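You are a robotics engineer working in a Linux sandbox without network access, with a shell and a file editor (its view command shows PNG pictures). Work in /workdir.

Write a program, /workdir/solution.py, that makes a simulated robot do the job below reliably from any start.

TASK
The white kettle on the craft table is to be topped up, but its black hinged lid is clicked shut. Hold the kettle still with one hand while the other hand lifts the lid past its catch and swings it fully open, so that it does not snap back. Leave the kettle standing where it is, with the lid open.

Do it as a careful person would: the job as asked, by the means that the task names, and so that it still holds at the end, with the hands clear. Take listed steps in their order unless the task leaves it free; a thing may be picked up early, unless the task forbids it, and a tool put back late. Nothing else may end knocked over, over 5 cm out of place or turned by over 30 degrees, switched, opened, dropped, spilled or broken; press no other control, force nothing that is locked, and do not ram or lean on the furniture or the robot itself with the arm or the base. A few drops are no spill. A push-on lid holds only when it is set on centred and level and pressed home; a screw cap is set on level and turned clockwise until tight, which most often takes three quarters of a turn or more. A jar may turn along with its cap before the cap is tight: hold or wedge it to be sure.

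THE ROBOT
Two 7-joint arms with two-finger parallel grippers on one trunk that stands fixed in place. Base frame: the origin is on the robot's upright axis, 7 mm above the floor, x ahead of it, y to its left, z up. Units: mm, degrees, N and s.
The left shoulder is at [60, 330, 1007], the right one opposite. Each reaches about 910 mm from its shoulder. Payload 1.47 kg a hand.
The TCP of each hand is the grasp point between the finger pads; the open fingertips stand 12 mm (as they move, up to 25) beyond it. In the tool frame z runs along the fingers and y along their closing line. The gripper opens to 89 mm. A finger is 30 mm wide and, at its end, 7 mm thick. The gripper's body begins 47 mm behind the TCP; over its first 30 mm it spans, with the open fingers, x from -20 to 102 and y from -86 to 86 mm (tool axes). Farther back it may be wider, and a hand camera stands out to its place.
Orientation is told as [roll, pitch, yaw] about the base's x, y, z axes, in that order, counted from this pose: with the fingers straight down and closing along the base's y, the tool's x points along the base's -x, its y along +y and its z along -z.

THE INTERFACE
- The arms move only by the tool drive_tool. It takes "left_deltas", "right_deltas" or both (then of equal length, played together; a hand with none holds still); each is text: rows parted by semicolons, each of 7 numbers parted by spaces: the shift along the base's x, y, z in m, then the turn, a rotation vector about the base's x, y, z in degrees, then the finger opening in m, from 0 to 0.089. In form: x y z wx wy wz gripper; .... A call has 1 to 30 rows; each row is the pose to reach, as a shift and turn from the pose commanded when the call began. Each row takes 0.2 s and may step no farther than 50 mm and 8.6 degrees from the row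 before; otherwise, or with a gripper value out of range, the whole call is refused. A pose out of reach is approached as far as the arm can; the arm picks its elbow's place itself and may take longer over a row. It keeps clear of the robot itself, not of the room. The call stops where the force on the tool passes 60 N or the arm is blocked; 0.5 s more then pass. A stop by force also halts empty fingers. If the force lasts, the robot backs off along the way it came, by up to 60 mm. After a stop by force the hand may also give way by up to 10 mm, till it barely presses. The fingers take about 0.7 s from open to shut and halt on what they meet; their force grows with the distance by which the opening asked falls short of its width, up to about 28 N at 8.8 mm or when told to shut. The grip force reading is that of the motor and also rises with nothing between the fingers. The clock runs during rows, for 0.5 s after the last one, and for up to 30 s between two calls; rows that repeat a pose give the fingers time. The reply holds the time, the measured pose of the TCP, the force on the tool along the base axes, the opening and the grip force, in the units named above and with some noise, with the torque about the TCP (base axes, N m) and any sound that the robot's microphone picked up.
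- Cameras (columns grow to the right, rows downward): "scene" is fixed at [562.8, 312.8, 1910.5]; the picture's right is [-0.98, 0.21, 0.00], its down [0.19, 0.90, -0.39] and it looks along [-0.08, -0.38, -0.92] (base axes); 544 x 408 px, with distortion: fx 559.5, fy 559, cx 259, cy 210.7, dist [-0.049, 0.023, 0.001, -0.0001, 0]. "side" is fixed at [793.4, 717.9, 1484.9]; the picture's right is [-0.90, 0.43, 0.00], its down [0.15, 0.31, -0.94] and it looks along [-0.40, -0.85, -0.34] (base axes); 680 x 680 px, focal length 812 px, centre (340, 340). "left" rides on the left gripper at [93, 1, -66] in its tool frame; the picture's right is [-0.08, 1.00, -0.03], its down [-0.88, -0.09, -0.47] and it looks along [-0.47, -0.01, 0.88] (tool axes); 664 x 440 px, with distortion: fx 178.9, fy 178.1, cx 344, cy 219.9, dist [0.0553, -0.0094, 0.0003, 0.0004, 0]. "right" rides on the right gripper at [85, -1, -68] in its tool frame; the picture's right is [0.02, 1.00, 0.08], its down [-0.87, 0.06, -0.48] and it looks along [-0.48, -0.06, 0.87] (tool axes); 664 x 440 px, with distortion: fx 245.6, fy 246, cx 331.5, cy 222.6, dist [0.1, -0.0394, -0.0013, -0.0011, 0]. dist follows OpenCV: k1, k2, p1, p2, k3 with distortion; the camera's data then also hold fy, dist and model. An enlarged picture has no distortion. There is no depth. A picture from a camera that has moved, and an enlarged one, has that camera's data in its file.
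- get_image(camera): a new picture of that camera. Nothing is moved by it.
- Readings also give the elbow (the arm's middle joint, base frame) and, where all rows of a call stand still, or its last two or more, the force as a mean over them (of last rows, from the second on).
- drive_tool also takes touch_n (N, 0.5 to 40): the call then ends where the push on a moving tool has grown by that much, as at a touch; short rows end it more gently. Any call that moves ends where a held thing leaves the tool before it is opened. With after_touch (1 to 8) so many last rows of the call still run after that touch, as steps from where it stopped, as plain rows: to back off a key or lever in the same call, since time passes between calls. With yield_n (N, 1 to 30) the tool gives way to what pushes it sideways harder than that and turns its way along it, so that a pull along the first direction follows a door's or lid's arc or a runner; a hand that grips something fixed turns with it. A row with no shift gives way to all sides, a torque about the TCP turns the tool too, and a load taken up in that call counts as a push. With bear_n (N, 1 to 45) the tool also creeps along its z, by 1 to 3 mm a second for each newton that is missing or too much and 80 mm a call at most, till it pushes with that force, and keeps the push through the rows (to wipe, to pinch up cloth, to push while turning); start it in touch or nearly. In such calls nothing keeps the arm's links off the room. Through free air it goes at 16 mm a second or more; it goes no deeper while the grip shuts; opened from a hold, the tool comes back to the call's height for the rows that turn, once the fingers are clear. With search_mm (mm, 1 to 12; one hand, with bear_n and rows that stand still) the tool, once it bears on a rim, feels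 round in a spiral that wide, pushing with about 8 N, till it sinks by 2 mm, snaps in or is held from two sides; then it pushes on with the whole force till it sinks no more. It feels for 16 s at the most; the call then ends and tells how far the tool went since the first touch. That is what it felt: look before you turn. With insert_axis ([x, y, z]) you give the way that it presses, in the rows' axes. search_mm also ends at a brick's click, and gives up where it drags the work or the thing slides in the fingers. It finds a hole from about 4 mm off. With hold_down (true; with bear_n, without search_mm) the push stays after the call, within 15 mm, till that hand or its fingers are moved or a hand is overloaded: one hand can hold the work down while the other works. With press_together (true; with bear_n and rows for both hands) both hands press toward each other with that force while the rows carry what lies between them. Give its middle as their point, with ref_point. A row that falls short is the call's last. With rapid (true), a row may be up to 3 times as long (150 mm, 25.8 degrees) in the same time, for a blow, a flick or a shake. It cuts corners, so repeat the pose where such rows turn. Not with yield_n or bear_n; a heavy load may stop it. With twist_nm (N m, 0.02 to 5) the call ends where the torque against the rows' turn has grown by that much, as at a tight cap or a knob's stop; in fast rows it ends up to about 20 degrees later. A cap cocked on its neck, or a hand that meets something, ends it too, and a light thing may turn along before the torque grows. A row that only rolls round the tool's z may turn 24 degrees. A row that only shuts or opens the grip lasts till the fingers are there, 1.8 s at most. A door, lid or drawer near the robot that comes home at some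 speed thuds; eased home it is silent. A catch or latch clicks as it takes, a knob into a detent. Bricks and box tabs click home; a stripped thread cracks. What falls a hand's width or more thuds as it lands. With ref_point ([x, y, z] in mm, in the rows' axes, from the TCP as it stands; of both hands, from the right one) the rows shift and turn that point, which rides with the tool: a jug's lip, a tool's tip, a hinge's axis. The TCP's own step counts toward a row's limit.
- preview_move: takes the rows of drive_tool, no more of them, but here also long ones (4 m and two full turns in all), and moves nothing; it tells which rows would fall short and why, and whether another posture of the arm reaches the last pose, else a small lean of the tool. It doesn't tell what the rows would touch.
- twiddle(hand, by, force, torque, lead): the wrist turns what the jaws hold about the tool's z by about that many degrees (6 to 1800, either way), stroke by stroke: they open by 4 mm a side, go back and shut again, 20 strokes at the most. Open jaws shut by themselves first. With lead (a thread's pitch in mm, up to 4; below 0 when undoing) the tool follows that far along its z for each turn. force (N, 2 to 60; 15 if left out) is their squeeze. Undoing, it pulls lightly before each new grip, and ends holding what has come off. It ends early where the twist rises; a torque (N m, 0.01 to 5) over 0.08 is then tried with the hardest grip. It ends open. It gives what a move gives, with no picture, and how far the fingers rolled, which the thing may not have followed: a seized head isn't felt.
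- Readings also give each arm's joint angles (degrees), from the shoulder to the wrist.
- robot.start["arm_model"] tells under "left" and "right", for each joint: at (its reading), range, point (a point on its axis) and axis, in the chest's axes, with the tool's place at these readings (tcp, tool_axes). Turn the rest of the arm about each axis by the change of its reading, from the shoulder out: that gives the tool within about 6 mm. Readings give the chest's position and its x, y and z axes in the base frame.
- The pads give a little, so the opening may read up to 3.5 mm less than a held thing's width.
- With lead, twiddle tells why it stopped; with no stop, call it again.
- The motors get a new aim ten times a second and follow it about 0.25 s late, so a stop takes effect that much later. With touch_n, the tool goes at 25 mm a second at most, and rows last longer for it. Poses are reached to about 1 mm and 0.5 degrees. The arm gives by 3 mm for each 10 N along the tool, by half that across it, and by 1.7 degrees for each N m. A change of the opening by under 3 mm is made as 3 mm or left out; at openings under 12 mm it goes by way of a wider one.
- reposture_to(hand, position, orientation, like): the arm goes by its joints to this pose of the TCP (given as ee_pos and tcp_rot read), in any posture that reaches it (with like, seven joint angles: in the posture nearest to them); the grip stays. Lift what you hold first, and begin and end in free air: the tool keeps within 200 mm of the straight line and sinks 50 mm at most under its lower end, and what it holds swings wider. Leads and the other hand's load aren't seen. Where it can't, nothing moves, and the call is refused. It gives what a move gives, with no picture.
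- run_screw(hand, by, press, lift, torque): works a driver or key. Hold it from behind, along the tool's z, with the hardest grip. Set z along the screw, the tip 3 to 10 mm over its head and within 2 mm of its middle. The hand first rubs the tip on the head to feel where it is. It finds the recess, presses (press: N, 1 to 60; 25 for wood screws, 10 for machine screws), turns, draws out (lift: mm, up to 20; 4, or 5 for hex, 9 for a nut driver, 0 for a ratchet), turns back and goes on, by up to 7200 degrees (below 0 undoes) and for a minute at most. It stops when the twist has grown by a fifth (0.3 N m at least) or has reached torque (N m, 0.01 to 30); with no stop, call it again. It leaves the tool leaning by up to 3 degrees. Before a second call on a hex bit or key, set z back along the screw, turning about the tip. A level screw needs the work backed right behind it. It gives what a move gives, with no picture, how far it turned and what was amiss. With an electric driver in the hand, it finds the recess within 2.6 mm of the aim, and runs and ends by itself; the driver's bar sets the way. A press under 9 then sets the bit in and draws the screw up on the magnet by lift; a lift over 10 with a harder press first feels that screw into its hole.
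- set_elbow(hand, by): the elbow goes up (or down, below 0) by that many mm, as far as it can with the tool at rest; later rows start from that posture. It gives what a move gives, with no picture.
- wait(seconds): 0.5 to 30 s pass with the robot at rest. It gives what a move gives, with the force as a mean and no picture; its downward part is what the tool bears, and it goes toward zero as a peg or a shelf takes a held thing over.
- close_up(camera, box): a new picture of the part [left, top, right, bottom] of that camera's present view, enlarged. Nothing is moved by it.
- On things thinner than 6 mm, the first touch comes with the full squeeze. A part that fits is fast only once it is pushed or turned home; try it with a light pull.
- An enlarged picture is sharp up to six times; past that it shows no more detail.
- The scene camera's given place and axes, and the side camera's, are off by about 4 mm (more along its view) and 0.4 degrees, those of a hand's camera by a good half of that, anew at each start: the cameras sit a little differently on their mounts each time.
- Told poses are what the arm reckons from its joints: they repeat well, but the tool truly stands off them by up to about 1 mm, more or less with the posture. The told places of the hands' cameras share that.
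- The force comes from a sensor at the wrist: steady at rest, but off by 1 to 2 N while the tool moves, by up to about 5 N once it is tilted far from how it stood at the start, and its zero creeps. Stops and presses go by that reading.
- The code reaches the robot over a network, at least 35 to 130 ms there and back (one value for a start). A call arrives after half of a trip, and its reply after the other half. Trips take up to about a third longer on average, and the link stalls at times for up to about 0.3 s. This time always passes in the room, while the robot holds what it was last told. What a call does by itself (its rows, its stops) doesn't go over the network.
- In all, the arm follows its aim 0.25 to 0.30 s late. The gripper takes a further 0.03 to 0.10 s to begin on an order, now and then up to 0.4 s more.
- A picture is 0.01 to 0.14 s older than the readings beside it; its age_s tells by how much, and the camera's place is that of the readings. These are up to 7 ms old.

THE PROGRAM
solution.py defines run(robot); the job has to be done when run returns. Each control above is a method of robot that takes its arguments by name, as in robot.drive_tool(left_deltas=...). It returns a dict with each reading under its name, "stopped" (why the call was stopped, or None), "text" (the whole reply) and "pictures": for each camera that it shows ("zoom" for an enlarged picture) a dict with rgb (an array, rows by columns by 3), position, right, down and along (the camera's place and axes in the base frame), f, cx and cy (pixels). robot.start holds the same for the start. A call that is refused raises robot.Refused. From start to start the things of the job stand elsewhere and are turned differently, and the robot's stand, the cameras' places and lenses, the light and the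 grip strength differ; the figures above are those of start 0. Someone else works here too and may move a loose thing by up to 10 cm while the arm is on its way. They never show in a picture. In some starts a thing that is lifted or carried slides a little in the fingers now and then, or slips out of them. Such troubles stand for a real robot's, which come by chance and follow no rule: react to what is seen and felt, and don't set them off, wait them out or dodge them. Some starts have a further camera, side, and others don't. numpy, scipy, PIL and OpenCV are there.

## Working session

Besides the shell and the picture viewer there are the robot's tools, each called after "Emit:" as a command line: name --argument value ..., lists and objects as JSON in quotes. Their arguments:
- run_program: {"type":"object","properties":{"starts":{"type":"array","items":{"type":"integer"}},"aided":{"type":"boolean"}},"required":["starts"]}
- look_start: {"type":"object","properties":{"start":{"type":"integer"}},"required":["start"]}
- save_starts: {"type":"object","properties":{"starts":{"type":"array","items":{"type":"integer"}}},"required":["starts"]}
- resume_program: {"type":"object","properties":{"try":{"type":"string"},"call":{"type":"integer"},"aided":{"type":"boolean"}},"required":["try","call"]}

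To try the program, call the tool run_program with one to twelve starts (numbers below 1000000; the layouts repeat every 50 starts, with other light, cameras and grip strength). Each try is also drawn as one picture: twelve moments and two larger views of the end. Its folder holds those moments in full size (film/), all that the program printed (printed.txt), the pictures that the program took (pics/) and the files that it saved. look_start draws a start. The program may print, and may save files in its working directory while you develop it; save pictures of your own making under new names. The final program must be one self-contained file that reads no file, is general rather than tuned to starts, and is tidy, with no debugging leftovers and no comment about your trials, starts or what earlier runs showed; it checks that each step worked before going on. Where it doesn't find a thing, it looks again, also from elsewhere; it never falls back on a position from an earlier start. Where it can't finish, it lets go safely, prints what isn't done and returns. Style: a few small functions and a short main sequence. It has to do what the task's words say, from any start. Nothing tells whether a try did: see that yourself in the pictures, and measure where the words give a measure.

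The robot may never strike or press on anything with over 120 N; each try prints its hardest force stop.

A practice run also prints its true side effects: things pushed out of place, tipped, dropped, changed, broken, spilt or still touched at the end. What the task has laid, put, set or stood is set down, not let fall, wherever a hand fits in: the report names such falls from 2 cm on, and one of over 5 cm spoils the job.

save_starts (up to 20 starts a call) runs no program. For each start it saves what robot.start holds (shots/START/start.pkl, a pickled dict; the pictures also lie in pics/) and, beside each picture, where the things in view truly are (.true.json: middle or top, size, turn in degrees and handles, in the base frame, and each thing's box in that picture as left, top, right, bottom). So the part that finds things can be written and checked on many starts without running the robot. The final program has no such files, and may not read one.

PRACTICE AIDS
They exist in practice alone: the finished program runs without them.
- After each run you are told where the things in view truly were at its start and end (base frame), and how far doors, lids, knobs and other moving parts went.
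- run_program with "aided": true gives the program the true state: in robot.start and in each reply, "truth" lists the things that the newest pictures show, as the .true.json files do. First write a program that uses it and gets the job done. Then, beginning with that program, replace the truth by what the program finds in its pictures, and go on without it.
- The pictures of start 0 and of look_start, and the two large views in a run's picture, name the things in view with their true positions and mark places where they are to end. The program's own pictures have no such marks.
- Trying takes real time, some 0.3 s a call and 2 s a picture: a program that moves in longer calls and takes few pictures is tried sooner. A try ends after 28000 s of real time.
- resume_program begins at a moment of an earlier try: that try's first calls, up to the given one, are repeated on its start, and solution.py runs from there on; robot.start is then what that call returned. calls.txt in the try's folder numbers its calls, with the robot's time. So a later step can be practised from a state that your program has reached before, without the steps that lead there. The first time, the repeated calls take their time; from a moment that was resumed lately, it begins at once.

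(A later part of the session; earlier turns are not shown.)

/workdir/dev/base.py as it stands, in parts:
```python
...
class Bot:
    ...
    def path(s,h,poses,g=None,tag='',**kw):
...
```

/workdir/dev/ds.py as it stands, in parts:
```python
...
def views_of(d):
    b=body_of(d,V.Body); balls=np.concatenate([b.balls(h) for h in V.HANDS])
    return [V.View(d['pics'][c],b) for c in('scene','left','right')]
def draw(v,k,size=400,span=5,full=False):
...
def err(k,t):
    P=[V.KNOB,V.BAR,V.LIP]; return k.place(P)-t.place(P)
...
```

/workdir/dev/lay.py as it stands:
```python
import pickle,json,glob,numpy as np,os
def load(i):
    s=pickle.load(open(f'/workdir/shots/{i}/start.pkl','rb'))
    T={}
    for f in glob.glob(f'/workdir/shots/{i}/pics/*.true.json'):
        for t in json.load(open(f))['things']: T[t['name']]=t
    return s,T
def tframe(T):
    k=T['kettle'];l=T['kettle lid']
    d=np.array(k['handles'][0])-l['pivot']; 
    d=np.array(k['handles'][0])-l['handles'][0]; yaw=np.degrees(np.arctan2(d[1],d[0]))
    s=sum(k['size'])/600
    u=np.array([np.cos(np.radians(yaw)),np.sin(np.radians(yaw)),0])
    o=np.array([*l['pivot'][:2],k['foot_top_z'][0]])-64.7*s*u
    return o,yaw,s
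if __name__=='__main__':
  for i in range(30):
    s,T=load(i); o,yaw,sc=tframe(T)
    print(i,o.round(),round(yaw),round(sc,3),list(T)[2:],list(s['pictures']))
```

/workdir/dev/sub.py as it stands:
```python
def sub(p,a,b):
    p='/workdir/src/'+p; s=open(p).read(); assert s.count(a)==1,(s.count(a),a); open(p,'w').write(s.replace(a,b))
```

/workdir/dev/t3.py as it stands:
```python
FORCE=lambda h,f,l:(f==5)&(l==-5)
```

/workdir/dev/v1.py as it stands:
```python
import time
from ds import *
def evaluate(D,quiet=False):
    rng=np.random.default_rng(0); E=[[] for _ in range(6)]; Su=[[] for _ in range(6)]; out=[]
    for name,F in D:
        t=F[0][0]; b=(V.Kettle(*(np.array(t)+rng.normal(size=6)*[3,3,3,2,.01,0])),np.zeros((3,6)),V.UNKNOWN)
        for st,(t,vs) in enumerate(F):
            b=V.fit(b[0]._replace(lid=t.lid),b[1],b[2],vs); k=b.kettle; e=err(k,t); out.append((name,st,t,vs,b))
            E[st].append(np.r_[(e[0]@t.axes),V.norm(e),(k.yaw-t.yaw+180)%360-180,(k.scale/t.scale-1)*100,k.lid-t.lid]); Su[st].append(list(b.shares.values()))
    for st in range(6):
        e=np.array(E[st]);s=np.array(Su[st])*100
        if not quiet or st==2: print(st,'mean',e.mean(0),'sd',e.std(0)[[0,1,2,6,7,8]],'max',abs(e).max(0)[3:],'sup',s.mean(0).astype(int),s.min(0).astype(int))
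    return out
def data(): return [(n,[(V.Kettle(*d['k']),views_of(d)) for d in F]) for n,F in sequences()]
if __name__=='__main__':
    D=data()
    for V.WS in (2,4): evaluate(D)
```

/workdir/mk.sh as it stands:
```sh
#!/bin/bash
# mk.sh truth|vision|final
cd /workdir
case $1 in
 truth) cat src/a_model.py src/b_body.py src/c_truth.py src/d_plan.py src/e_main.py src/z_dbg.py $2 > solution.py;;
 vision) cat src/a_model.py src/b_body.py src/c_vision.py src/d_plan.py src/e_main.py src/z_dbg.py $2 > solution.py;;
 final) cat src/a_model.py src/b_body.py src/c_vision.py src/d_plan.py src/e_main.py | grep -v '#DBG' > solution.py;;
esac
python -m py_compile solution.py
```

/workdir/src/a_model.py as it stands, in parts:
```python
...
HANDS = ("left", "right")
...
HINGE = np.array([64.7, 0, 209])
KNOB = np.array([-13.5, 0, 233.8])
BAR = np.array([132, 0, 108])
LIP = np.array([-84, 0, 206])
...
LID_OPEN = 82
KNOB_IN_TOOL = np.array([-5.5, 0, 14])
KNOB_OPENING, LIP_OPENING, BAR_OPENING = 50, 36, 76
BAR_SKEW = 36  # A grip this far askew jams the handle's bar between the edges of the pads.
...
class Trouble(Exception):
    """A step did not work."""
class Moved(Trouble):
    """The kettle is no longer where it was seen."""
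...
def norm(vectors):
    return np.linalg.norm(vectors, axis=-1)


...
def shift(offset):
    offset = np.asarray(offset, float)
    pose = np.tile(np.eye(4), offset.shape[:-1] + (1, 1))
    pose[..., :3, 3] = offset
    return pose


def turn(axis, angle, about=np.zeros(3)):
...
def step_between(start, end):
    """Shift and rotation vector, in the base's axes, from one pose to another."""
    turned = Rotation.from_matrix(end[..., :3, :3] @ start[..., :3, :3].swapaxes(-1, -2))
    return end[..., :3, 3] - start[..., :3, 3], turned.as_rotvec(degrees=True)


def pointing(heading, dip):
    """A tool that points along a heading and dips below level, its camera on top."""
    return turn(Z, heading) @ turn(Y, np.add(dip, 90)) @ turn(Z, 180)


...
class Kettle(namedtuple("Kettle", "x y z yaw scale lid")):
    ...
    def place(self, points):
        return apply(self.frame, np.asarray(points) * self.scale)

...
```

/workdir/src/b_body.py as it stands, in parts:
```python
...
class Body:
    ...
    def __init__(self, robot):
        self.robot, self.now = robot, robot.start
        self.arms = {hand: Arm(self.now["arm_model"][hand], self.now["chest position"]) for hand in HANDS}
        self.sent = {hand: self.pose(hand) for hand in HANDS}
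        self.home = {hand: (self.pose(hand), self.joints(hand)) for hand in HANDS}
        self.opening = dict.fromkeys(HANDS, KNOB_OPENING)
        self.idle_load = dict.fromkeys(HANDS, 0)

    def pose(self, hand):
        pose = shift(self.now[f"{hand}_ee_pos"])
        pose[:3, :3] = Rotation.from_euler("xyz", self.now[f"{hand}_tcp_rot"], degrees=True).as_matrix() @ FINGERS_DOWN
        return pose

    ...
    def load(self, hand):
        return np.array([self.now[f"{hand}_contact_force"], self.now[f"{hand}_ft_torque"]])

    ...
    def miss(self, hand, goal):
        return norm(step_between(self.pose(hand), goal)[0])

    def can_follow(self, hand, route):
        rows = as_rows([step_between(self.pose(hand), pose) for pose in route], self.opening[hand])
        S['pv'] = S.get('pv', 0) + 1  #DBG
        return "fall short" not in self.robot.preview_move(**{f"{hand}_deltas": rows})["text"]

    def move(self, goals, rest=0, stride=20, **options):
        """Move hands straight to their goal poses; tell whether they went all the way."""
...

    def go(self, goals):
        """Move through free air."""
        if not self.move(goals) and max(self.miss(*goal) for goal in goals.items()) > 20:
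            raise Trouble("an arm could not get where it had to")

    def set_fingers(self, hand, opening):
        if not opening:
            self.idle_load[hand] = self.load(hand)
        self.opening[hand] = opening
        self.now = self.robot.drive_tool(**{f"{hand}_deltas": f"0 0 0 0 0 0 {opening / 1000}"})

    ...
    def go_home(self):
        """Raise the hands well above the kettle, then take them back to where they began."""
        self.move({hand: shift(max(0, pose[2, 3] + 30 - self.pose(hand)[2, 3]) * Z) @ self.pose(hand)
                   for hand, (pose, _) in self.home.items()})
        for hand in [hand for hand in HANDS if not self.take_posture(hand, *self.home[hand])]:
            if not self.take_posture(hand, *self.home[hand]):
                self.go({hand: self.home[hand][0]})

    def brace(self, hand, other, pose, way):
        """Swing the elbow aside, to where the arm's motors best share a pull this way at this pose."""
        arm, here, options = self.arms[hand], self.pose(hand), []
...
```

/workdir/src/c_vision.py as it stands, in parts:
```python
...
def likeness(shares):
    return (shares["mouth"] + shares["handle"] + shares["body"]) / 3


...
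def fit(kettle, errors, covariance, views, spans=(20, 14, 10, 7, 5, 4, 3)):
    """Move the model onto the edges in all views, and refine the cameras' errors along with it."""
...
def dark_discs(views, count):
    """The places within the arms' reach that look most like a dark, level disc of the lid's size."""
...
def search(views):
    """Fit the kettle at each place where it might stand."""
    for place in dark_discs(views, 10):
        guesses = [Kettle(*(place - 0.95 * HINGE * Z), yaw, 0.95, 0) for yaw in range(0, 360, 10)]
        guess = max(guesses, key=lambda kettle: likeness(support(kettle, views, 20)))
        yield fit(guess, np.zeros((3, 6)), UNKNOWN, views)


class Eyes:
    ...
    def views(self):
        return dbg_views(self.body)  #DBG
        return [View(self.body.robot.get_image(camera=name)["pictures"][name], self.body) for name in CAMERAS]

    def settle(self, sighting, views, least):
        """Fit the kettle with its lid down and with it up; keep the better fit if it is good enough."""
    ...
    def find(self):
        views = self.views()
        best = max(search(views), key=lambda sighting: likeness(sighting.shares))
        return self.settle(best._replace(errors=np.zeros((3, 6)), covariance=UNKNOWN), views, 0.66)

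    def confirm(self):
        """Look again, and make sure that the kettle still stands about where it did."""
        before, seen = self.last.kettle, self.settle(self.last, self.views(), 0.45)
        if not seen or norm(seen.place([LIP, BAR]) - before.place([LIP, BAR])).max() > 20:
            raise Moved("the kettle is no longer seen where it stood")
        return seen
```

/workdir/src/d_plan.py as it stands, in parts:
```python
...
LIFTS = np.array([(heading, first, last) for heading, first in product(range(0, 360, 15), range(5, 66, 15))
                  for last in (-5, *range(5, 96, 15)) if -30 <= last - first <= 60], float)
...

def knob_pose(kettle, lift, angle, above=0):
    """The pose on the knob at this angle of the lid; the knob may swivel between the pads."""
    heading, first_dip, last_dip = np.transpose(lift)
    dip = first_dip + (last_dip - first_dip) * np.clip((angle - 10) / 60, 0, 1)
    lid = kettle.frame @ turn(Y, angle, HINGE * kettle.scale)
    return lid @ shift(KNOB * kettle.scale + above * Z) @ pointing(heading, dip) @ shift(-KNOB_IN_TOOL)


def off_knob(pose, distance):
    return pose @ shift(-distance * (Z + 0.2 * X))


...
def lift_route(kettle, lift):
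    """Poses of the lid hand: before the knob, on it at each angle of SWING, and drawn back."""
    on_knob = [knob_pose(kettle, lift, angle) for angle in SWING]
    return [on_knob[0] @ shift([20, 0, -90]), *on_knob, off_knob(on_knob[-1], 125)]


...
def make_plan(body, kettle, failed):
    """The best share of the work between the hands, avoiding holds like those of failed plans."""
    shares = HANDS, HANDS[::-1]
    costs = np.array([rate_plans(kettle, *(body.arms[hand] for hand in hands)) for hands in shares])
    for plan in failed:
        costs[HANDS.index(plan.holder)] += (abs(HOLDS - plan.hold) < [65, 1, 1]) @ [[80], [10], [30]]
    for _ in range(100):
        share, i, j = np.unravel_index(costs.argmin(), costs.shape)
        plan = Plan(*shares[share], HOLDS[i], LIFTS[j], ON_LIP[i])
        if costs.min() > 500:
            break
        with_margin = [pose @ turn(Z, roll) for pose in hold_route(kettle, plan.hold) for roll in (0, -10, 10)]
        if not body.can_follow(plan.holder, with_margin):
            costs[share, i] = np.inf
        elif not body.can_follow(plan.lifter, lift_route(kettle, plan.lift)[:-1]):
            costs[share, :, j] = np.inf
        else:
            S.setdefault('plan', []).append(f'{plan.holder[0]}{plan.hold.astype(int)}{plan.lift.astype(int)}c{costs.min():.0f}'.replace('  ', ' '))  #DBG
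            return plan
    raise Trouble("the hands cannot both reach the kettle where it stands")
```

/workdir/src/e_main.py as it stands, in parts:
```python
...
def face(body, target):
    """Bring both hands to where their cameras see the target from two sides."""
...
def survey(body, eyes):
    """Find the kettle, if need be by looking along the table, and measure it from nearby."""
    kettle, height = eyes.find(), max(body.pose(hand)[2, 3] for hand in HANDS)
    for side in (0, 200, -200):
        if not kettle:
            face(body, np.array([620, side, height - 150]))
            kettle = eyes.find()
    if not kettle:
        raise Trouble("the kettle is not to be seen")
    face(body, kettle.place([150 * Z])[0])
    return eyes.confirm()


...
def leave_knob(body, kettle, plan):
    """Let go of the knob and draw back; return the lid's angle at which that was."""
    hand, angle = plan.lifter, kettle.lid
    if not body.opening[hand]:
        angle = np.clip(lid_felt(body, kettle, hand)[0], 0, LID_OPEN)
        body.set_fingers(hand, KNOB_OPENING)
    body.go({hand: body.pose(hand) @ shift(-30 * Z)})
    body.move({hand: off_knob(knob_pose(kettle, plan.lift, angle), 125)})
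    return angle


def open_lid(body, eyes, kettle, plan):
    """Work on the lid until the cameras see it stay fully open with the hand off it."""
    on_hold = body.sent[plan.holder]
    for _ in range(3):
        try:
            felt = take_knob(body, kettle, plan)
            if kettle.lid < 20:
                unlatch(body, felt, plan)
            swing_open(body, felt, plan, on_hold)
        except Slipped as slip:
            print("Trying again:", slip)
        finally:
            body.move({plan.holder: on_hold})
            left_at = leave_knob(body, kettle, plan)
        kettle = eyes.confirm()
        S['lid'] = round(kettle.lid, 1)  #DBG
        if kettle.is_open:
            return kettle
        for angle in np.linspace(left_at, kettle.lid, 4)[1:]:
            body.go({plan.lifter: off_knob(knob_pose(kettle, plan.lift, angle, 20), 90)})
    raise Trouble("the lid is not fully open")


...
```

View /workdir/runs/034_start53/mine.png

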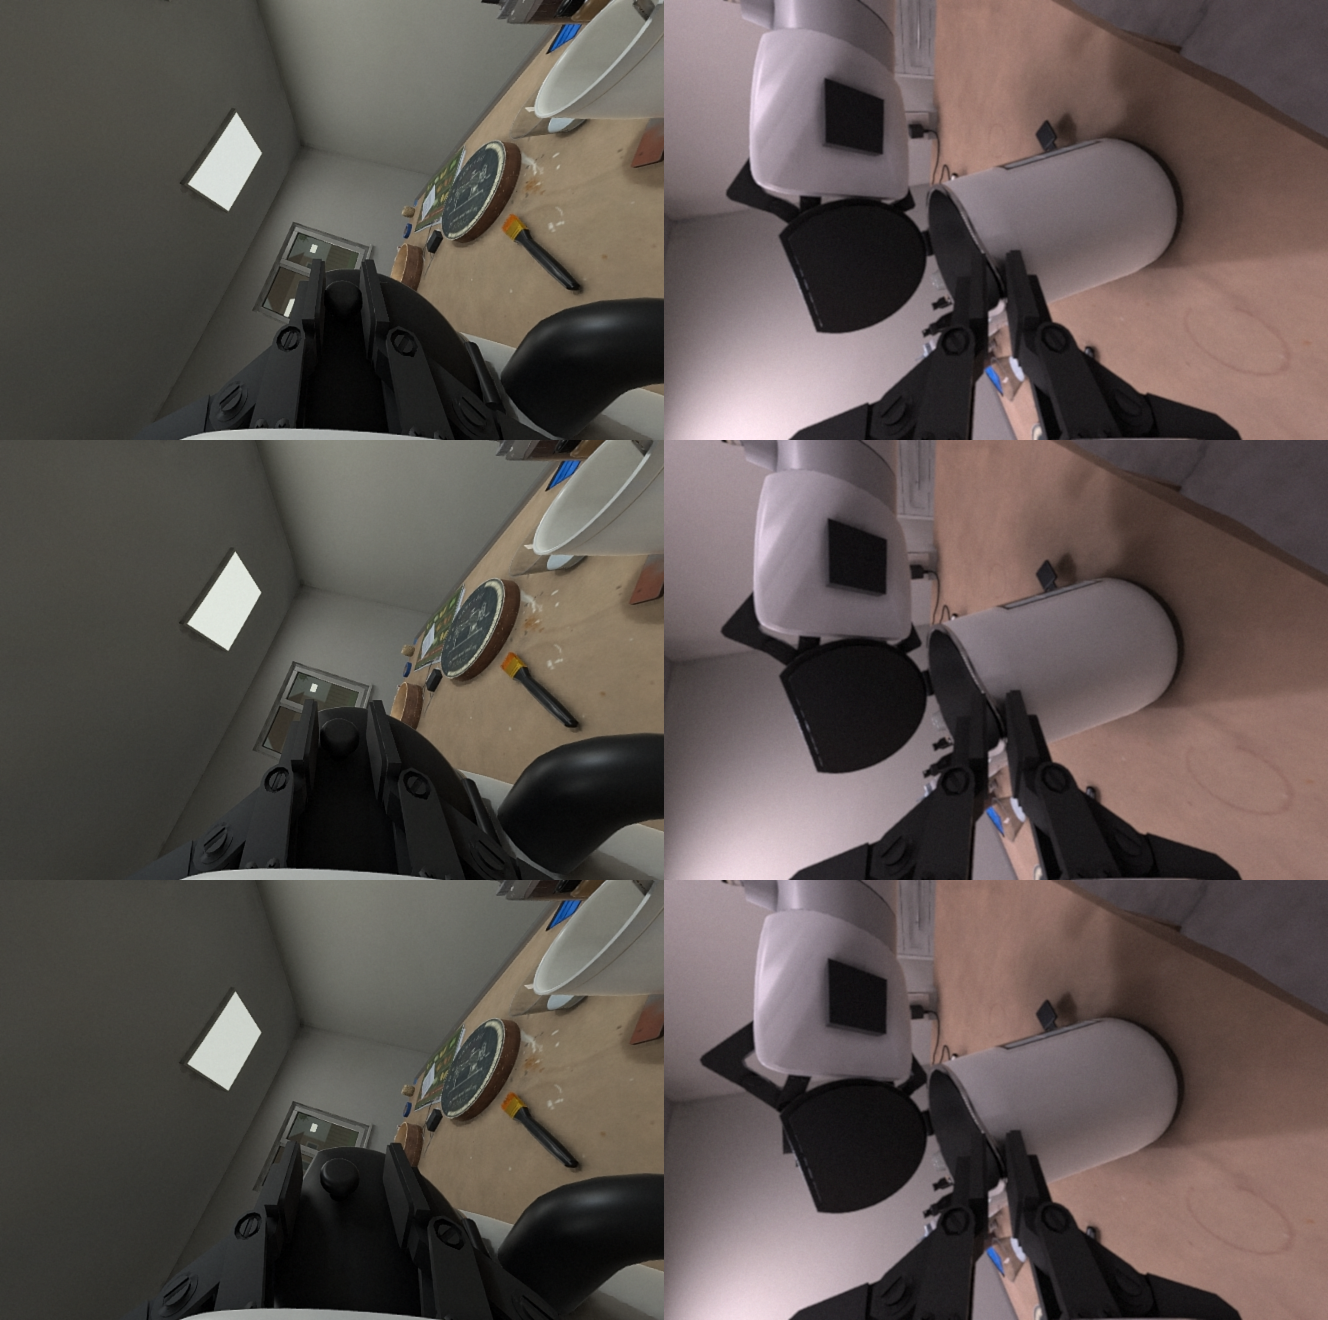

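```bash
cd /workdir && cat runs/033_start70/printed.txt; grep -E '^(seen|grip|  !!)' runs/033_start70/log.txt | cut -c1-200; cat dev/v5.py | head -40; ls shots | head -3; python - <<'EOF'
import json,glob
for f in glob.glob('/workdir/shots/20/pics/*scene.true.json')+glob.glob('/workdir/shots/70/pics/*scene.true.json'):
    print([t for t in json.load(open(f)) if 'kettle' in t['name']] if isinstance(json.load(open(f)),list) else str(json.load(open(f)))[:900])
EOF
```

```text
This attempt failed: the lid is not fully open
This attempt failed: the lid is not fully open
This attempt failed: the left hand's fingers missed their hold
This attempt failed: the left hand's fingers missed their hold
This attempt failed: the hands cannot both reach the kettle where it stands
Not done: the kettle's lid was not seen to be fully open.
{'see': [83, 83, 74, 77, 80, 84, 85, 78, 83, 75, 77, 78, 77, 77, 69, 49, 55, 72, 55, 55, 80, 84], 'pv': 8, 'plan': ['l[20 30 90][105  5 -5]c117', 'l[ 10 40 -90][120  5 -5]c199', 'l[-20 20 -90][105  5 -5]c298', 'l[20 30 90][105  5 -5]c383'], 'w': [10.8, 25.3, 25.3, 25.3, 8.8, 25.3, 25.3, 25.3, 0.0, 0.0], 'touch': -5.6, 'str': 39, 'tau': 1.32, 'stop': 80, 'lid': 0.0, '!!': 1}
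seen [643.6  22.5 903.1 342.5   1.    0. ] 1.024693047475287 [83.8 72.3 92.   0. ] [65.7 68.1 92.5 13.5]
seen [643.9  22.2 903.  342.3   1.    0. ] 1.0235772940818908 [73.7 82.3 91.9  0. ] [36.8 83.3 91.7 19.1]
seen [644.   21.9 902.7 342.6   1.    0. ] 1.022685395677282 [77.  63.3 80.4  0. ] [36.  65.1 79.4 15. ]
grip left 10.8 27.8 [-0.1 -0.   0.2]
seen [643.5  22.5 903.  342.3   1.    0. ] 1.0218942028524614 [79.4 69.6 83.4  0. ] [32.3 66.3 82.  14.3]
grip right 25.3 28.4 [-0.  -2.   0.5]
seen [643.9  23.4 903.3 343.6   1.    0. ] 1.019722881074191 [78.5 73.4 88.8  0. ] [27.7 69.1 89.6  9.4]
grip right 25.3 27.6 [-0.2 -3.3 -0.1]
seen [644.4  23.3 903.5 344.    1.    0. ] 1.0189739224413552 [83.3 77.8 90.8  0. ] [27.5 72.3 90.5 11.4]
grip right 25.3 28.0 [ 0.1 -3.2  0. ]
seen [644.2  23.  903.4 344.5   1.    0. ] 1.01872032797991 [84.4 79.  90.4  0. ] [32.5 78.4 90.  10.9]
seen [644.9  22.8 902.4 344.8   1.    0. ] 1.0272166564882688 [81.6 60.9 91.   0. ] [61.  60.2 91.8 19.9]
seen [644.8  22.3 903.  344.5   1.    0. ] 1.023948158655676 [74.2 84.  91.1  0. ] [36.7 86.4 91.2 14.3]
seen [644.9  22.8 903.2 344.6   1.    0. ] 1.0242106039803185 [81.8 60.4 81.6  0. ] [38.2 55.  81.2 12.7]
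grip left 8.8 28.0 [-0.2  0.6  0.2]
seen [645.1  22.8 903.4 344.6   1.    0. ] 1.0236129775459222 [84.1 63.6 83.2  0. ] [33.3 63.4 83.  13.9]
grip right 25.3 27.7 [-0.6 -1.3  0.8]
seen [644.4  22.3 903.8 344.1   1.    0. ] 1.0230306614499685 [84.1 58.6 91.4  0. ] [33.1 59.1 91.2 13.4]
grip right 25.3 27.6 [-0.4 -2.5  0.4]
seen [644.3  21.9 903.9 344.    1.    0. ] 1.0227738726421303 [82.3 57.7 91.2  0. ] [33.1 58.3 91.1 11.7]
grip right 25.3 28.2 [-0.3 -3.6 -1.2]
seen [643.9  21.1 903.9 343.5   1.    0. ] 1.0226288299062603 [81.1 57.7 92.   0. ] [34.9 58.2 91.9 12.8]
  !! 349.0 {'left': (14.0, [-47, -46, 50, 96, 34, 62, 92]), 'right': (38.9, [-10, 59, 66, 21, 29, 94, -70])} right hand out of reach, approached as far as the arm can: row 8 (row 8: the arm is stretch
seen [642.6  22.6 983.6 343.7   0.9   0. ] 0.9420038177134941 [74.2 56.  78.1  0. ] [46.6 51.1 74.6 14.7]
seen [642.6  21.9 974.5 343.9   1.    0. ] 0.953157471467544 [41.7 40.  63.9  0. ] [ 9.5 50.6 68.2 15.9]
seen [643.3  22.3 972.5 343.8   1.    0. ] 0.9531829319427753 [60.2 49.8 55.9  0. ] [17.7 48.6 53.9 11.6]
grip left 0.0 21.8 [-0.2  0.  -0.3]
seen [643.   22.7 982.7 343.8   0.9   0. ] 0.9439088720102772 [75.7 62.3 79.2  0. ] [42.7 52.4 77.  19.8]
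seen [641.3  22.6 961.8 344.1   1.    0. ] 0.9645803170345759 [40.5 51.5 72.7  0. ] [ 9.  55.4 70.1 16.3]
seen [642.3  22.3 959.8 344.    1.    0. ] 0.9655778864922216 [59.7 48.4 56.9  0. ] [20.6 42.3 55.1 17.1]
grip left 0.0 23.0 [0.1 0.  0.1]
seen [644.8  20.5 902.3 344.    1.    0. ] 1.0259613874972904 [80.9 68.1 90.4  0. ] [66.2 65.6 90.3 19.1]
seen [644.8  20.5 903.2 343.7   1.    0. ] 1.0234249274732985 [75.7 86.4 91.3  0. ] [38.6 83.7 90.2 17.1]
from v1 import *
D=data(); out=evaluate(D,True); rng=np.random.default_rng(1)
fo={0:[],1:[]}; bad=[]; good={}; se=[]; conv=[]
for prev,(name,st,t,vs,b) in zip(out,out[1:]):
    if st==0: continue
    p=prev[4]
    o=V.fit(p.kettle._replace(lid=82),p.errors,p.covariance,vs); c=V.fit(p.kettle._replace(lid=0),p.errors,p.covariance,vs)
    fo[int(t.lid>50)].append((round(o.shares['lid']*100),round(o.kettle.lid),round(100*(o.shares['mouth']-c.shares['mouth'])),st))
    good.setdefault(st,[]).append(round(V.likeness(b.shares)*100))
    if st==2:
        for r in (15,25,40,60,100):
            a=rng.uniform(0,6.3); k=p.kettle.shifted(r*np.array([np.cos(a),np.sin(a),0])); k=k._replace(yaw=k.yaw+rng.normal()*r/6)
            f=V.fit(k,p.errors,p.covariance,vs); e=V.norm(err(f.kettle,t)).max()
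            if e>7: bad.append((round(V.likeness(f.shares)*100),round(e),round(V.norm(err(f.kettle,k)).max())))
            else: conv.append(r)
        f=max(V.search(vs),key=lambda f:V.likeness(f.shares)); se.append((round(V.likeness(f.shares)*100),round(V.norm(err(f.kettle,t)).max())))
print('shut',sorted(fo[0])[-10:]); print('open',sorted(fo[1])[:8])
print({k:sorted(v)[:4] for k,v in good.items()}); print('bad',sorted(bad)[-10:],np.unique(conv,return_counts=True)); print('search',sorted(se))
0
1
10
{'time_s': 0.0, 'things': [{'name': 'kettle', 'centre': [675.0, 13.0, 1009.0], 'size': [233.0, 166.0, 208.0], 'yaw': -17.0, 'tilt': 0, 'foot_top_z': [905.0, 1113.0], 'handles': [[770.0, -17.0, 1025.0]], 'box': [215, 224, 290, 349]}, {'name': 'kettle lid', 'centre': [647.0, 22.0, 1116.0], 'handles': [[630.0, 27.0, 1141.0]], 'moves': 'turns', 'axis': [0.3, 0.95, 0.0], 'pivot': [705.0, 3.0, 1116.0], 'now': -0.0, 'shut_open': [0.0, 82.0], 'box': [218, 238, 286, 307]}]}
```

```bash
cd /workdir && cat dev/v1.py; grep -n -B3 -A8 '!! 349' runs/033_start70/log.txt | cut -c1-250
```

```text
import time
from ds import *
def evaluate(D,quiet=False):
    rng=np.random.default_rng(0); E=[[] for _ in range(6)]; Su=[[] for _ in range(6)]; out=[]
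    for name,F in D:
        t=F[0][0]; b=(V.Kettle(*(np.array(t)+rng.normal(size=6)*[3,3,3,2,.01,0])),np.zeros((3,6)),V.UNKNOWN)
        for st,(t,vs) in enumerate(F):
            b=V.fit(b[0]._replace(lid=t.lid),b[1],b[2],vs); k=b.kettle; e=err(k,t); out.append((name,st,t,vs,b))
            E[st].append(np.r_[(e[0]@t.axes),V.norm(e),(k.yaw-t.yaw+180)%360-180,(k.scale/t.scale-1)*100,k.lid-t.lid]); Su[st].append(list(b.shares.values()))
    for st in range(6):
        e=np.array(E[st]);s=np.array(Su[st])*100
        if not quiet or st==2: print(st,'mean',e.mean(0),'sd',e.std(0)[[0,1,2,6,7,8]],'max',abs(e).max(0)[3:],'sup',s.mean(0).astype(int),s.min(0).astype(int))
    return out
def data(): return [(n,[(V.Kettle(*d['k']),views_of(d)) for d in F]) for n,F in sequences()]
if __name__=='__main__':
    D=data()
    for V.WS in (2,4): evaluate(D)
283-   raw 345.6 l [ 482.    52.6 1184.9] goal 1184.9 F [ 0.4 -0.3 -0.4] T [-0.1  0.   0.3] 
284-   raw 346.6 l [ 483.8   53.2 1210.4] goal 1210.2 F [ 0.2 -0.3 -0.3] T [-0.1 -0.3  0.3] 
285-   raw 349.0 l [ 482.8   52.7 1323.7] goal 1337.7 F [ 0.4 -0.4 -0.3] T [0.  0.  0.3] r [ 654.3  -76.9 1298.1] goal 1337.0 F [-4.   2.7 -2. ] T [ 2.2  0.5 -5.2] 
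286:  !! 349.0 {'left': (14.0, [-47, -46, 50, 96, 34, 62, 92]), 'right': (38.9, [-10, 59, 66, 21, 29, 94, -70])} right hand out of reach, approached as far as the arm can: row 8 (row 8: the arm is stretched; short by 19.0 mm and 0.0 degrees)
287-posture left [  41   -8    1   65    0  122 -137] [  37   -8    4   66    0  122 -137] 
288-posture right [  43  -10   -1   67    0  122 -137] [  42  -10    0   67    0  122 -138] 
289-seen [642.6  22.6 983.6 343.7   0.9   0. ] 0.9420038177134941 [74.2 56.  78.1  0. ] [46.6 51.1 74.6 14.7]
290-posture left [  8  -5 -15  91  56  79 -78] [ 14  -6 -20  91  56  78 -78] 
291-posture right [  8  -2 -11  87  57  78 -77] [ 20  -1 -23  87  57  78 -77] 
292-seen [642.6  21.9 974.5 343.9   1.    0. ] 0.953157471467544 [41.7 40.  63.9  0. ] [ 9.5 50.6 68.2 15.9]
293-   raw 376.9 l [ 487.2  102.8 1260.2] goal 1260.5 F [-0.5 -0.3  0.2] T [-0.1 -0.2  0.7] r [ 627.7  -75.7 1232.3] goal 1231.9 F [-3.6  2.9 -1. ] T [ 0.6 -0.2 -5.7] 
294-   raw 378.1 l [ 486.   101.4 1209.4] goal 1210.3 F [ 0.  -0.6 -0.2] T [-0.2  0.   0.8] 
```

```bash
cd /workdir && cat dev/ds.py; grep -n "def draw" -A22 dev/*.py | head -50
```

```text
import pickle,glob,numpy as np,cv2,sys,types
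sys.path.insert(0,'/workdir'); sys.path.insert(0,'/workdir/dev')
def frames(pat):
    for f in sorted(glob.glob('/workdir/runs/'+pat)):
        yield f.split('runs/')[1].replace('_start',':').replace('.pkl',''),pickle.load(open(f,'rb'))
def body_of(d,Body):
    st=dict(d['now']); st['arm_model']=d['arm_model']
    return Body(types.SimpleNamespace(start=st))
def proj(p,P):
    c=(np.asarray(P)-p['position'])@np.array([p['right'],p['down'],p['along']]).T
    uv,_=cv2.projectPoints(c.reshape(-1,1,3),np.zeros(3),np.zeros(3),np.array([[p['f'],0,p['cx']],[0,p.get('fy',p['f']),p['cy']],[0,0,1.]]),np.array(p.get('dist',[0]*5),float))
    return uv.reshape(-1,2)
import solution as V
def views_of(d):
    b=body_of(d,V.Body); balls=np.concatenate([b.balls(h) for h in V.HANDS])
    return [V.View(d['pics'][c],b) for c in('scene','left','right')]
def draw(v,k,size=400,span=5,full=False):
    im=np.clip((v.layers[0]+2)*80,0,255).astype(np.uint8); im=np.dstack([im]*3); im[v.reach<V.norm(v.position-k[:3]),0]//=2
    def px(P): q=(P-v.position)@(v.lens@v.axes).T; return q[:,:2]/q[:,2:]
    P,N,names=V.outline(k,v)
    if len(P)<3: return np.zeros((size,size,3),np.uint8)
    off,con=V.match_edges(k,v,span)[3:5]
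    u=px(P); e=px(P+N*off[:,None]); c=(u.min(0)+u.max(0))/2; h=(u.max(0)-u.min(0)).max()*.6+5
    if full: c=np.array(im.shape[1::-1])/2; h=c[0]
    z=size/2/h; M=np.array([[z,0,size/2-z*c[0]],[0,z,size/2-z*c[1]]]); im=cv2.warpAffine(im,M,(size,size),flags=cv2.INTER_CUBIC)
    for a,b,cc in zip(u,e,con):
        a=(a-c)*z+size/2; b=(b-c)*z+size/2
        cv2.line(im,a.round().astype(int),b.round().astype(int),(0,255,0) if cc>.15 else (255,0,255),1); cv2.circle(im,a.round().astype(int),1,(0,0,255),-1)
    return im
def err(k,t):
    P=[V.KNOB,V.BAR,V.LIP]; return k.place(P)-t.place(P)
import lay,os
def start_frame(i):
    s,T=lay.load(i); o,yaw,sc=lay.tframe(T)
    return dict(pics=s['pictures'],now=s,arm_model=s['arm_model'],k=(*o,yaw,sc,0))
def sequences():
    for r in sorted(glob.glob('/workdir/runs/030_*')+glob.glob('/workdir/runs/026_*')):
        if r.endswith(('026_start8','026_start29')): continue
        i=int(r.split('start')[1]); F=[d for n,d in frames(os.path.basename(r)+'/v?.pkl')]
        f0=start_frame(i); f0['k']=F[0]['k']
        yield os.path.basename(r).replace('_start',':'),[f0]+F
dev/ds.py:17:def draw(v,k,size=400,span=5,full=False):
dev/ds.py-18-    im=np.clip((v.layers[0]+2)*80,0,255).astype(np.uint8); im=np.dstack([im]*3); im[v.reach<V.norm(v.position-k[:3]),0]//=2
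dev/ds.py-19-    def px(P): q=(P-v.position)@(v.lens@v.axes).T; return q[:,:2]/q[:,2:]
dev/ds.py-20-    P,N,names=V.outline(k,v)
dev/ds.py-21-    if len(P)<3: return np.zeros((size,size,3),np.uint8)
dev/ds.py-22-    off,con=V.match_edges(k,v,span)[3:5]
dev/ds.py-23-    u=px(P); e=px(P+N*off[:,None]); c=(u.min(0)+u.max(0))/2; h=(u.max(0)-u.min(0)).max()*.6+5
dev/ds.py-24-    if full: c=np.array(im.shape[1::-1])/2; h=c[0]
dev/ds.py-25-    z=size/2/h; M=np.array([[z,0,size/2-z*c[0]],[0,z,size/2-z*c[1]]]); im=cv2.warpAffine(im,M,(size,size),flags=cv2.INTER_CUBIC)
dev/ds.py-26-    for a,b,cc in zip(u,e,con):
dev/ds.py-27-        a=(a-c)*z+size/2; b=(b-c)*z+size/2
dev/ds.py-28-        cv2.line(im,a.round().astype(int),b.round().astype(int),(0,255,0) if cc>.15 else (255,0,255),1); cv2.circle(im,a.round().astype(int),1,(0,0,255),-1)
dev/ds.py-29-    return im
dev/ds.py-30-def err(k,t):
dev/ds.py-31-    P=[V.KNOB,V.BAR,V.LIP]; return k.place(P)-t.place(P)
dev/ds.py-32-import lay,os
dev/ds.py-33-def start_frame(i):
dev/ds.py-34-    s,T=lay.load(i); o,yaw,sc=lay.tframe(T)
dev/ds.py-35-    return dict(pics=s['pictures'],now=s,arm_model=s['arm_model'],k=(*o,yaw,sc,0))
dev/ds.py-36-def sequences():
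dev/ds.py-37-    for r in sorted(glob.glob('/workdir/runs/030_*')+glob.glob('/workdir/runs/026_*')):
dev/ds.py-38-        if r.endswith(('026_start8','026_start29')): continue
dev/ds.py-39-        i=int(r.split('start')[1]); F=[d for n,d in frames(os.path.basename(r)+'/v?.pkl')]
```

```bash
cd /workdir && ./mk.sh vision && cat > dev/v6.py <<'EOF'
from ds import *
rows=[]
for n in (15,16):
    d=pickle.load(open(f'/workdir/runs/033_start70/u{n}.pkl','rb')); vs=views_of(d)
    print(n,[p.tolist() for p in V.dark_discs(vs,10)])
    R=sorted(V.search(vs),key=lambda s:-V.likeness(s.shares))
    for r in R[:4]: print(np.array(r.kettle),r.kettle.scale,np.array(list(r.shares.values()))*100)
    t=V.fit(V.Kettle(644.8,20.5,903.2,343.7,1.023,0),np.zeros((3,6)),V.UNKNOWN,vs); print('true',np.array(t.kettle),np.array(list(t.shares.values()))*100)
    rows.append(np.hstack([draw(v,V.Kettle(642.6,22.6,983.6,343.7,.942,0),full=True) for v in vs]))
cv2.imwrite('/workdir/dev/o.png',np.vstack(rows))
EOF
cd dev && python v6.py
```

```text
15 [[658, 22, 1200], [735, 506, 1035], [482, -473, 900], [966, -341, 915], [427, -275, 1005], [691, 473, 1065], [416, -352, 990], [350, 77, 1125], [350, 275, 1140], [779, 539, 1005]]
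[643.2  22.9 998.6 343.8   0.9   0. ] 0.9276297290160078 [65.3 58.9 76.9  0. ]
[ 487.  -477.9  702.4  287.5    0.9    0. ] 0.9229139130008427 [19.1 47.4  7.2  0. ]
[673.3 492.7 880.1  76.1   1.    0. ] 0.9682257171816226 [39.2 23.2  9.5  0. ]
[ 961.9 -344.4  716.7   21.3    0.9    0. ] 0.9437205076491497 [22.8 27.1  1.9  0. ]
true [644.4  20.6 902.6 343.9   1.    0. ] [78.8 67.5 89.3  0. ]
16 [[636, 22, 1125], [966, -341, 915], [922, -319, 945], [647, -55, 945], [372, 11, 1170], [625, 0, 1035], [922, -275, 915], [647, -110, 900], [889, -242, 1005], [636, -22, 1170]]
[643.7  21.5 907.8 -16.3   1.    0. ] 1.014403493100689 [76.5 83.5 87.4  0. ]
[643.8  21.8 906.7 343.6   1.    0. ] 1.0162960381818884 [76.5 83.4 87.4  0. ]
[643.   20.3 901.1 284.1   1.    0. ] 1.0288967556021558 [49.7 24.4 79.4  0. ]
[ 943.8 -337.7  733.6  335.7    0.9    0. ] 0.9171748405912871 [34.7 41.4 15.3  0. ]
true [644.1  21.7 905.  343.7   1.    0. ] [76.5 83.4 87.3  0. ]
```

View /workdir/dev/o.png

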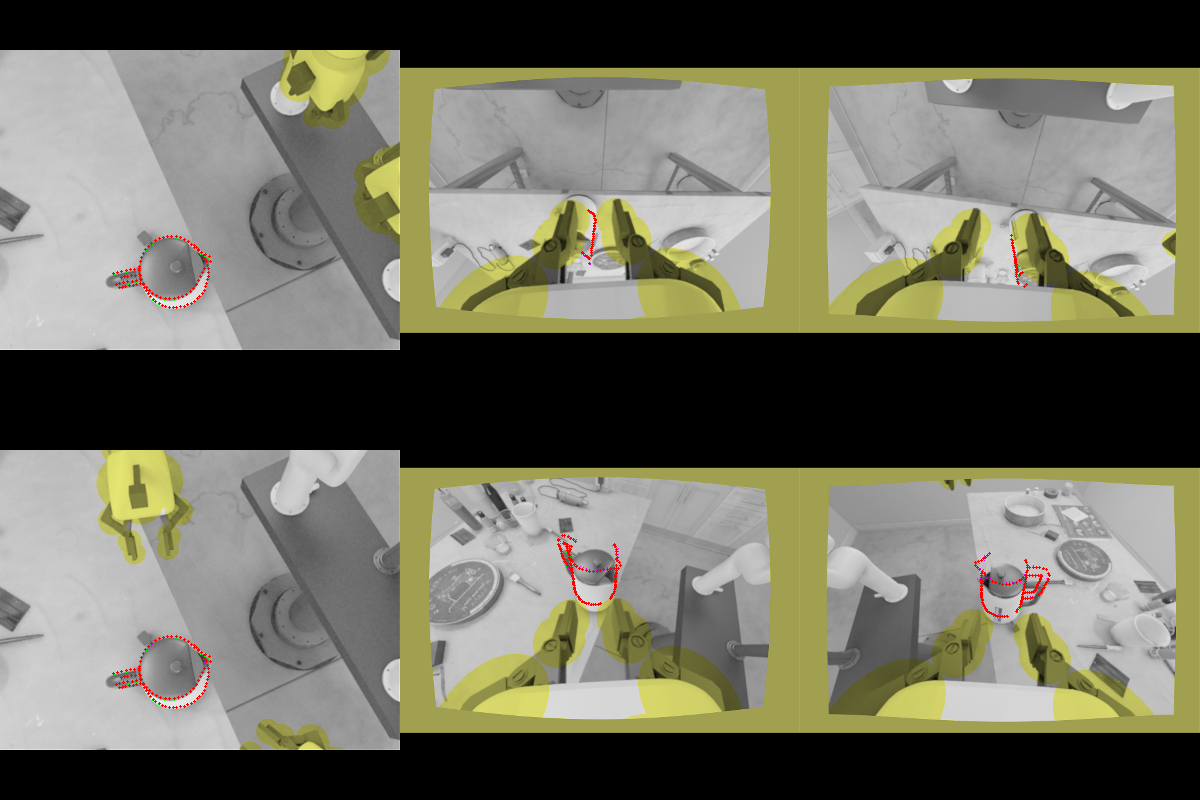

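```bash
cd /workdir && cat > dev/v7.py <<'EOF'
from v1 import *
from multiprocessing import Pool
D=data()
def one(a):
    name,F=D[a]; R=[]
    for st,(t,vs) in enumerate(F):
        if st==0: continue
        if st==1:
            t0=time.process_time(); b=max(V.search(vs),key=lambda s:V.likeness(s.shares)); b=b._replace(errors=np.zeros((3,6)),covariance=V.UNKNOWN); dt=time.process_time()-t0
        b=V.fit(b[0]._replace(lid=t.lid),b[1],b[2],vs); k=b.kettle; e=err(k,t)
        R.append(np.r_[(e[0]@t.axes),V.norm(e),(k.yaw-t.yaw+180)%360-180,(k.scale/t.scale-1)*100,k.lid-t.lid,100*V.likeness(b.shares),dt])
    return R
evaluate(D)
with Pool(4) as p: R=p.map(one,range(len(D)))
for st in range(5):
    e=np.array([r[st] for r in R if len(r)>st])
    print(st+1,len(e),'mean',e.mean(0),'sd',e.std(0)[[0,1,2,6,7,8]],'max',abs(e).max(0)[3:9],'min like',e[:,9].min())
EOF
cd dev && nproc && OMP_NUM_THREADS=1 OPENBLAS_NUM_THREADS=1 timeout 550 python v7.py
```

```text
2
0 mean [-0.3 -0.6 -0.5  4.   4.2  4.3 -0.1  0.8  0. ] sd [2.  2.2 3.  0.3 0.5 0. ] max [8.  8.9 8.7 0.8 1.9 0. ] sup [83 83 88  0] [77 57 74  0]
1 mean [ 0.1  0.1 -0.1  1.6  2.   1.6  0.   0.6  0. ] sd [0.6 0.9 1.4 0.2 0.3 0. ] max [2.8 3.6 3.  0.4 1.3 0. ] sup [82 83 90  0] [71 75 82  0]
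2 mean [ 0.1  0.  -0.1  1.4  1.9  1.5  0.   0.6  0. ] sd [0.7 0.7 1.1 0.4 0.3 0. ] max [2.4 3.4 3.1 1.3 1.3 0. ] sup [79 71 86  0] [65 37 70  0]
3 mean [-0.   0.3 -0.4  1.7  2.1  1.8  0.1  0.6  0. ] sd [0.8 1.1 1.3 0.3 0.3 0. ] max [6.  8.7 5.3 1.1 1.3 0. ] sup [77 63 85  0] [54 33 67  0]
4 mean [ 0.2 -0.1 -0.7  2.2  2.3  2.7 -0.   0.6  0.1] sd [1.5 2.  1.4 0.7 0.3 1.6] max [ 8.3  7.1 11.3  2.6  1.3  2.9] sup [67 74 85 69] [11 44 70 37]
5 mean [-0.  -0.2  0.1  1.2  1.4  1.6  0.1  0.5 -0.4] sd [0.8 1.  0.6 0.4 0.2 1.4] max [2.8 2.8 2.8 0.8 1.  2.5] sup [78 75 87 74] [71 42 78 58]
1 22 mean [ 0.4  0.1 -0.3  2.4  3.   2.5  0.   0.6  0.  85.8  6.7] sd [1.4 1.3 1.7 0.2 0.6 0. ] max [3.8 6.  4.3 0.5 1.8 0. ] min like 80.66066731755215
2 22 mean [ 0.5 -0.1 -0.5  1.9  2.4  2.  -0.   0.6  0.  79.4  6.7] sd [1.2 0.9 1.3 0.4 0.5 0. ] max [4.2 5.9 4.1 1.  1.9 0. ] min like 69.46984092014753
3 22 mean [ 0.4  0.2 -0.8  2.3  2.8  2.4  0.   0.6  0.  75.8  6.7] sd [1.3 1.2 1.5 0.3 0.4 0. ] max [5.1 7.5 4.4 1.  1.9 0. ] min like 54.119452393274145
4 22 mean [ 0.6 -0.4 -0.7  2.5  2.6  2.9 -0.   0.5 -0.1 76.1  6.7] sd [1.8 2.1 1.3 0.7 0.4 1.6] max [7.4 8.1 9.2 2.4 1.8 2.9] min like 53.09832034477574
5 12 mean [ 0.3 -0.2 -0.1  1.5  1.8  1.8  0.2  0.5 -0.5 80.6  6.5] sd [1.1 0.9 0.8 0.5 0.3 1.4] max [3.6 3.8 3.4 0.9 1.2 2.7] min like 67.21019256272834
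```

```bash
cd /workdir && cat dev/sub.py && cp -r src src_bak_033 && python - <<'EOF'
import sys; sys.path.insert(0,'dev')
from sub import sub
sub('d_plan.py','''def knob_pose(kettle, lift, angle, above=0):
    """The pose on the knob at this angle of the lid; the knob may swivel between the pads."""
    heading, first_dip, last_dip = np.transpose(lift)
    dip = first_dip + (last_dip - first_dip) * np.clip((angle - 10) / 60, 0, 1)
    lid = kettle.frame @ turn(Y, angle, HINGE * kettle.scale)
    return lid @ shift(KNOB * kettle.scale + above * Z) @ pointing(heading, dip) @ shift(-KNOB_IN_TOOL)


def off_knob(pose, distance):
    return pose @ shift(-distance * (Z + 0.2 * X))
''','''def knob_pose(kettle, lift, angle, above=0, back=0):
    """The pose on the knob at this angle of the lid, or above it, or drawn back on a way that leaves the lid."""
    heading, first_dip, last_dip = np.transpose(lift)
    dip = first_dip + (last_dip - first_dip) * np.clip((angle - 10) / 60, 0, 1)  # The knob swivels between the pads.
    away = above * Z - back * pointing(heading, np.maximum(dip - 11, 12))[..., :3, 2]
    lid = kettle.frame @ turn(Y, angle, HINGE * kettle.scale)
    return lid @ shift(KNOB * kettle.scale + away) @ pointing(heading, dip) @ shift(-KNOB_IN_TOOL)
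''')
sub('d_plan.py','''    return [on_knob[0] @ shift([20, 0, -90]), *on_knob, off_knob(on_knob[-1], 125)]''','''    return [on_knob[0] @ shift([20, 0, -90]), *on_knob, knob_pose(kettle, lift, LID_OPEN, back=125)]''')
sub('d_plan.py','''    """The best share of the work between the hands, avoiding holds like those of failed plans."""''','''    """The best share of the work between the hands, avoiding grips like those of failed plans."""''')
sub('d_plan.py','''@ [[80], [10], [30]]
''','''@ [[80], [10], [30]]
        costs[HANDS.index(plan.holder)] += (LIFTS == plan.lift) @ [5, 5, 10]
''')
sub('e_main.py','''    body.go({hand: body.pose(hand) @ shift(-30 * Z)})
    body.move({hand: off_knob(knob_pose(kettle, plan.lift, angle), 125)})
''','''    away = step_between(*(knob_pose(kettle, plan.lift, angle, back=back) for back in (0, 125)))[0]
    body.go({hand: shift(away) @ body.pose(hand)}, slack=80)
''')
sub('e_main.py','''off_knob(knob_pose(kettle, plan.lift, angle, 20), 90)''','''knob_pose(kettle, plan.lift, angle, above=20, back=90)''')
sub('b_body.py','''    def go(self, goals):
        """Move through free air."""
        if not self.move(goals) and max(self.miss(*goal) for goal in goals.items()) > 20:''','''    def go(self, goals, slack=20):
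        """Move through free air."""
        if not self.move(goals) and max(self.miss(*goal) for goal in goals.items()) > slack:''')
sub('b_body.py','''                self.go({hand: self.home[hand][0]})
''','''                self.go({hand: self.home[hand][0]})
        for hand in HANDS:
            self.set_fingers(hand, WIDE_OPENING)
''')
sub('b_body.py','''dict.fromkeys(HANDS, KNOB_OPENING)''','''dict.fromkeys(HANDS, WIDE_OPENING)''')
sub('a_model.py','''KNOB_OPENING, LIP_OPENING, BAR_OPENING = 50, 36, 76''','''KNOB_OPENING, LIP_OPENING, BAR_OPENING, WIDE_OPENING = 50, 36, 76, 88''')
sub('e_main.py','''    for side in (0, 200, -200):
        if not kettle:
            face(body, np.array([620, side, height - 150]))
            kettle = eyes.find()
    if not kettle:
        raise Trouble("the kettle is not to be seen")
    face(body, kettle.place([150 * Z])[0])
    return eyes.confirm()
''','''    for side in (0, 200, -200, 0):
        face(body, kettle.place([150 * Z])[0] if kettle else np.array([620, side, height - 150]))
        if kettle and (kettle := eyes.follow(0.7)):
            return kettle
        kettle = eyes.find()
    raise Trouble("the kettle is not to be seen")
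''')
sub('c_vision.py','''    def confirm(self):
        """Look again, and make sure that the kettle still stands about where it did."""
        before, seen = self.last.kettle, self.settle(self.last, self.views(), 0.45)
        if not seen or norm(seen.place([LIP, BAR]) - before.place([LIP, BAR])).max() > 20:
            raise Moved("the kettle is no longer seen where it stood")
        return seen
''','''    def follow(self, least):
        """The kettle in a new look, provided that it still stands about where it did."""
        before, seen = self.last.kettle, self.settle(self.last, self.views(), least)
        return seen if seen and norm(seen.place([LIP, BAR]) - before.place([LIP, BAR])).max() < 20 else None

    def confirm(self):
        """The kettle in a new look in which the hands may hide much of it."""
        if kettle := self.follow(0.45):
            return kettle
        raise Moved("the kettle is no longer seen where it stood")
''')
EOF
grep -n off_knob src/*.py; ./mk.sh vision dev/t3.py && echo built; python --version
```

```text
def sub(p,a,b):
    p='/workdir/src/'+p; s=open(p).read(); assert s.count(a)==1,(s.count(a),a); open(p,'w').write(s.replace(a,b))
built
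Python 3.13.15
```

```bash
cd /workdir && python - <<'EOF'
import sys; sys.path.insert(0,'dev')
from sub import sub
sub('b_body.py','''for pose in route], self.opening[hand])''','''for pose in route], KNOB_OPENING)''')
EOF
./mk.sh vision dev/t3.py && echo built
```

```text
built
```

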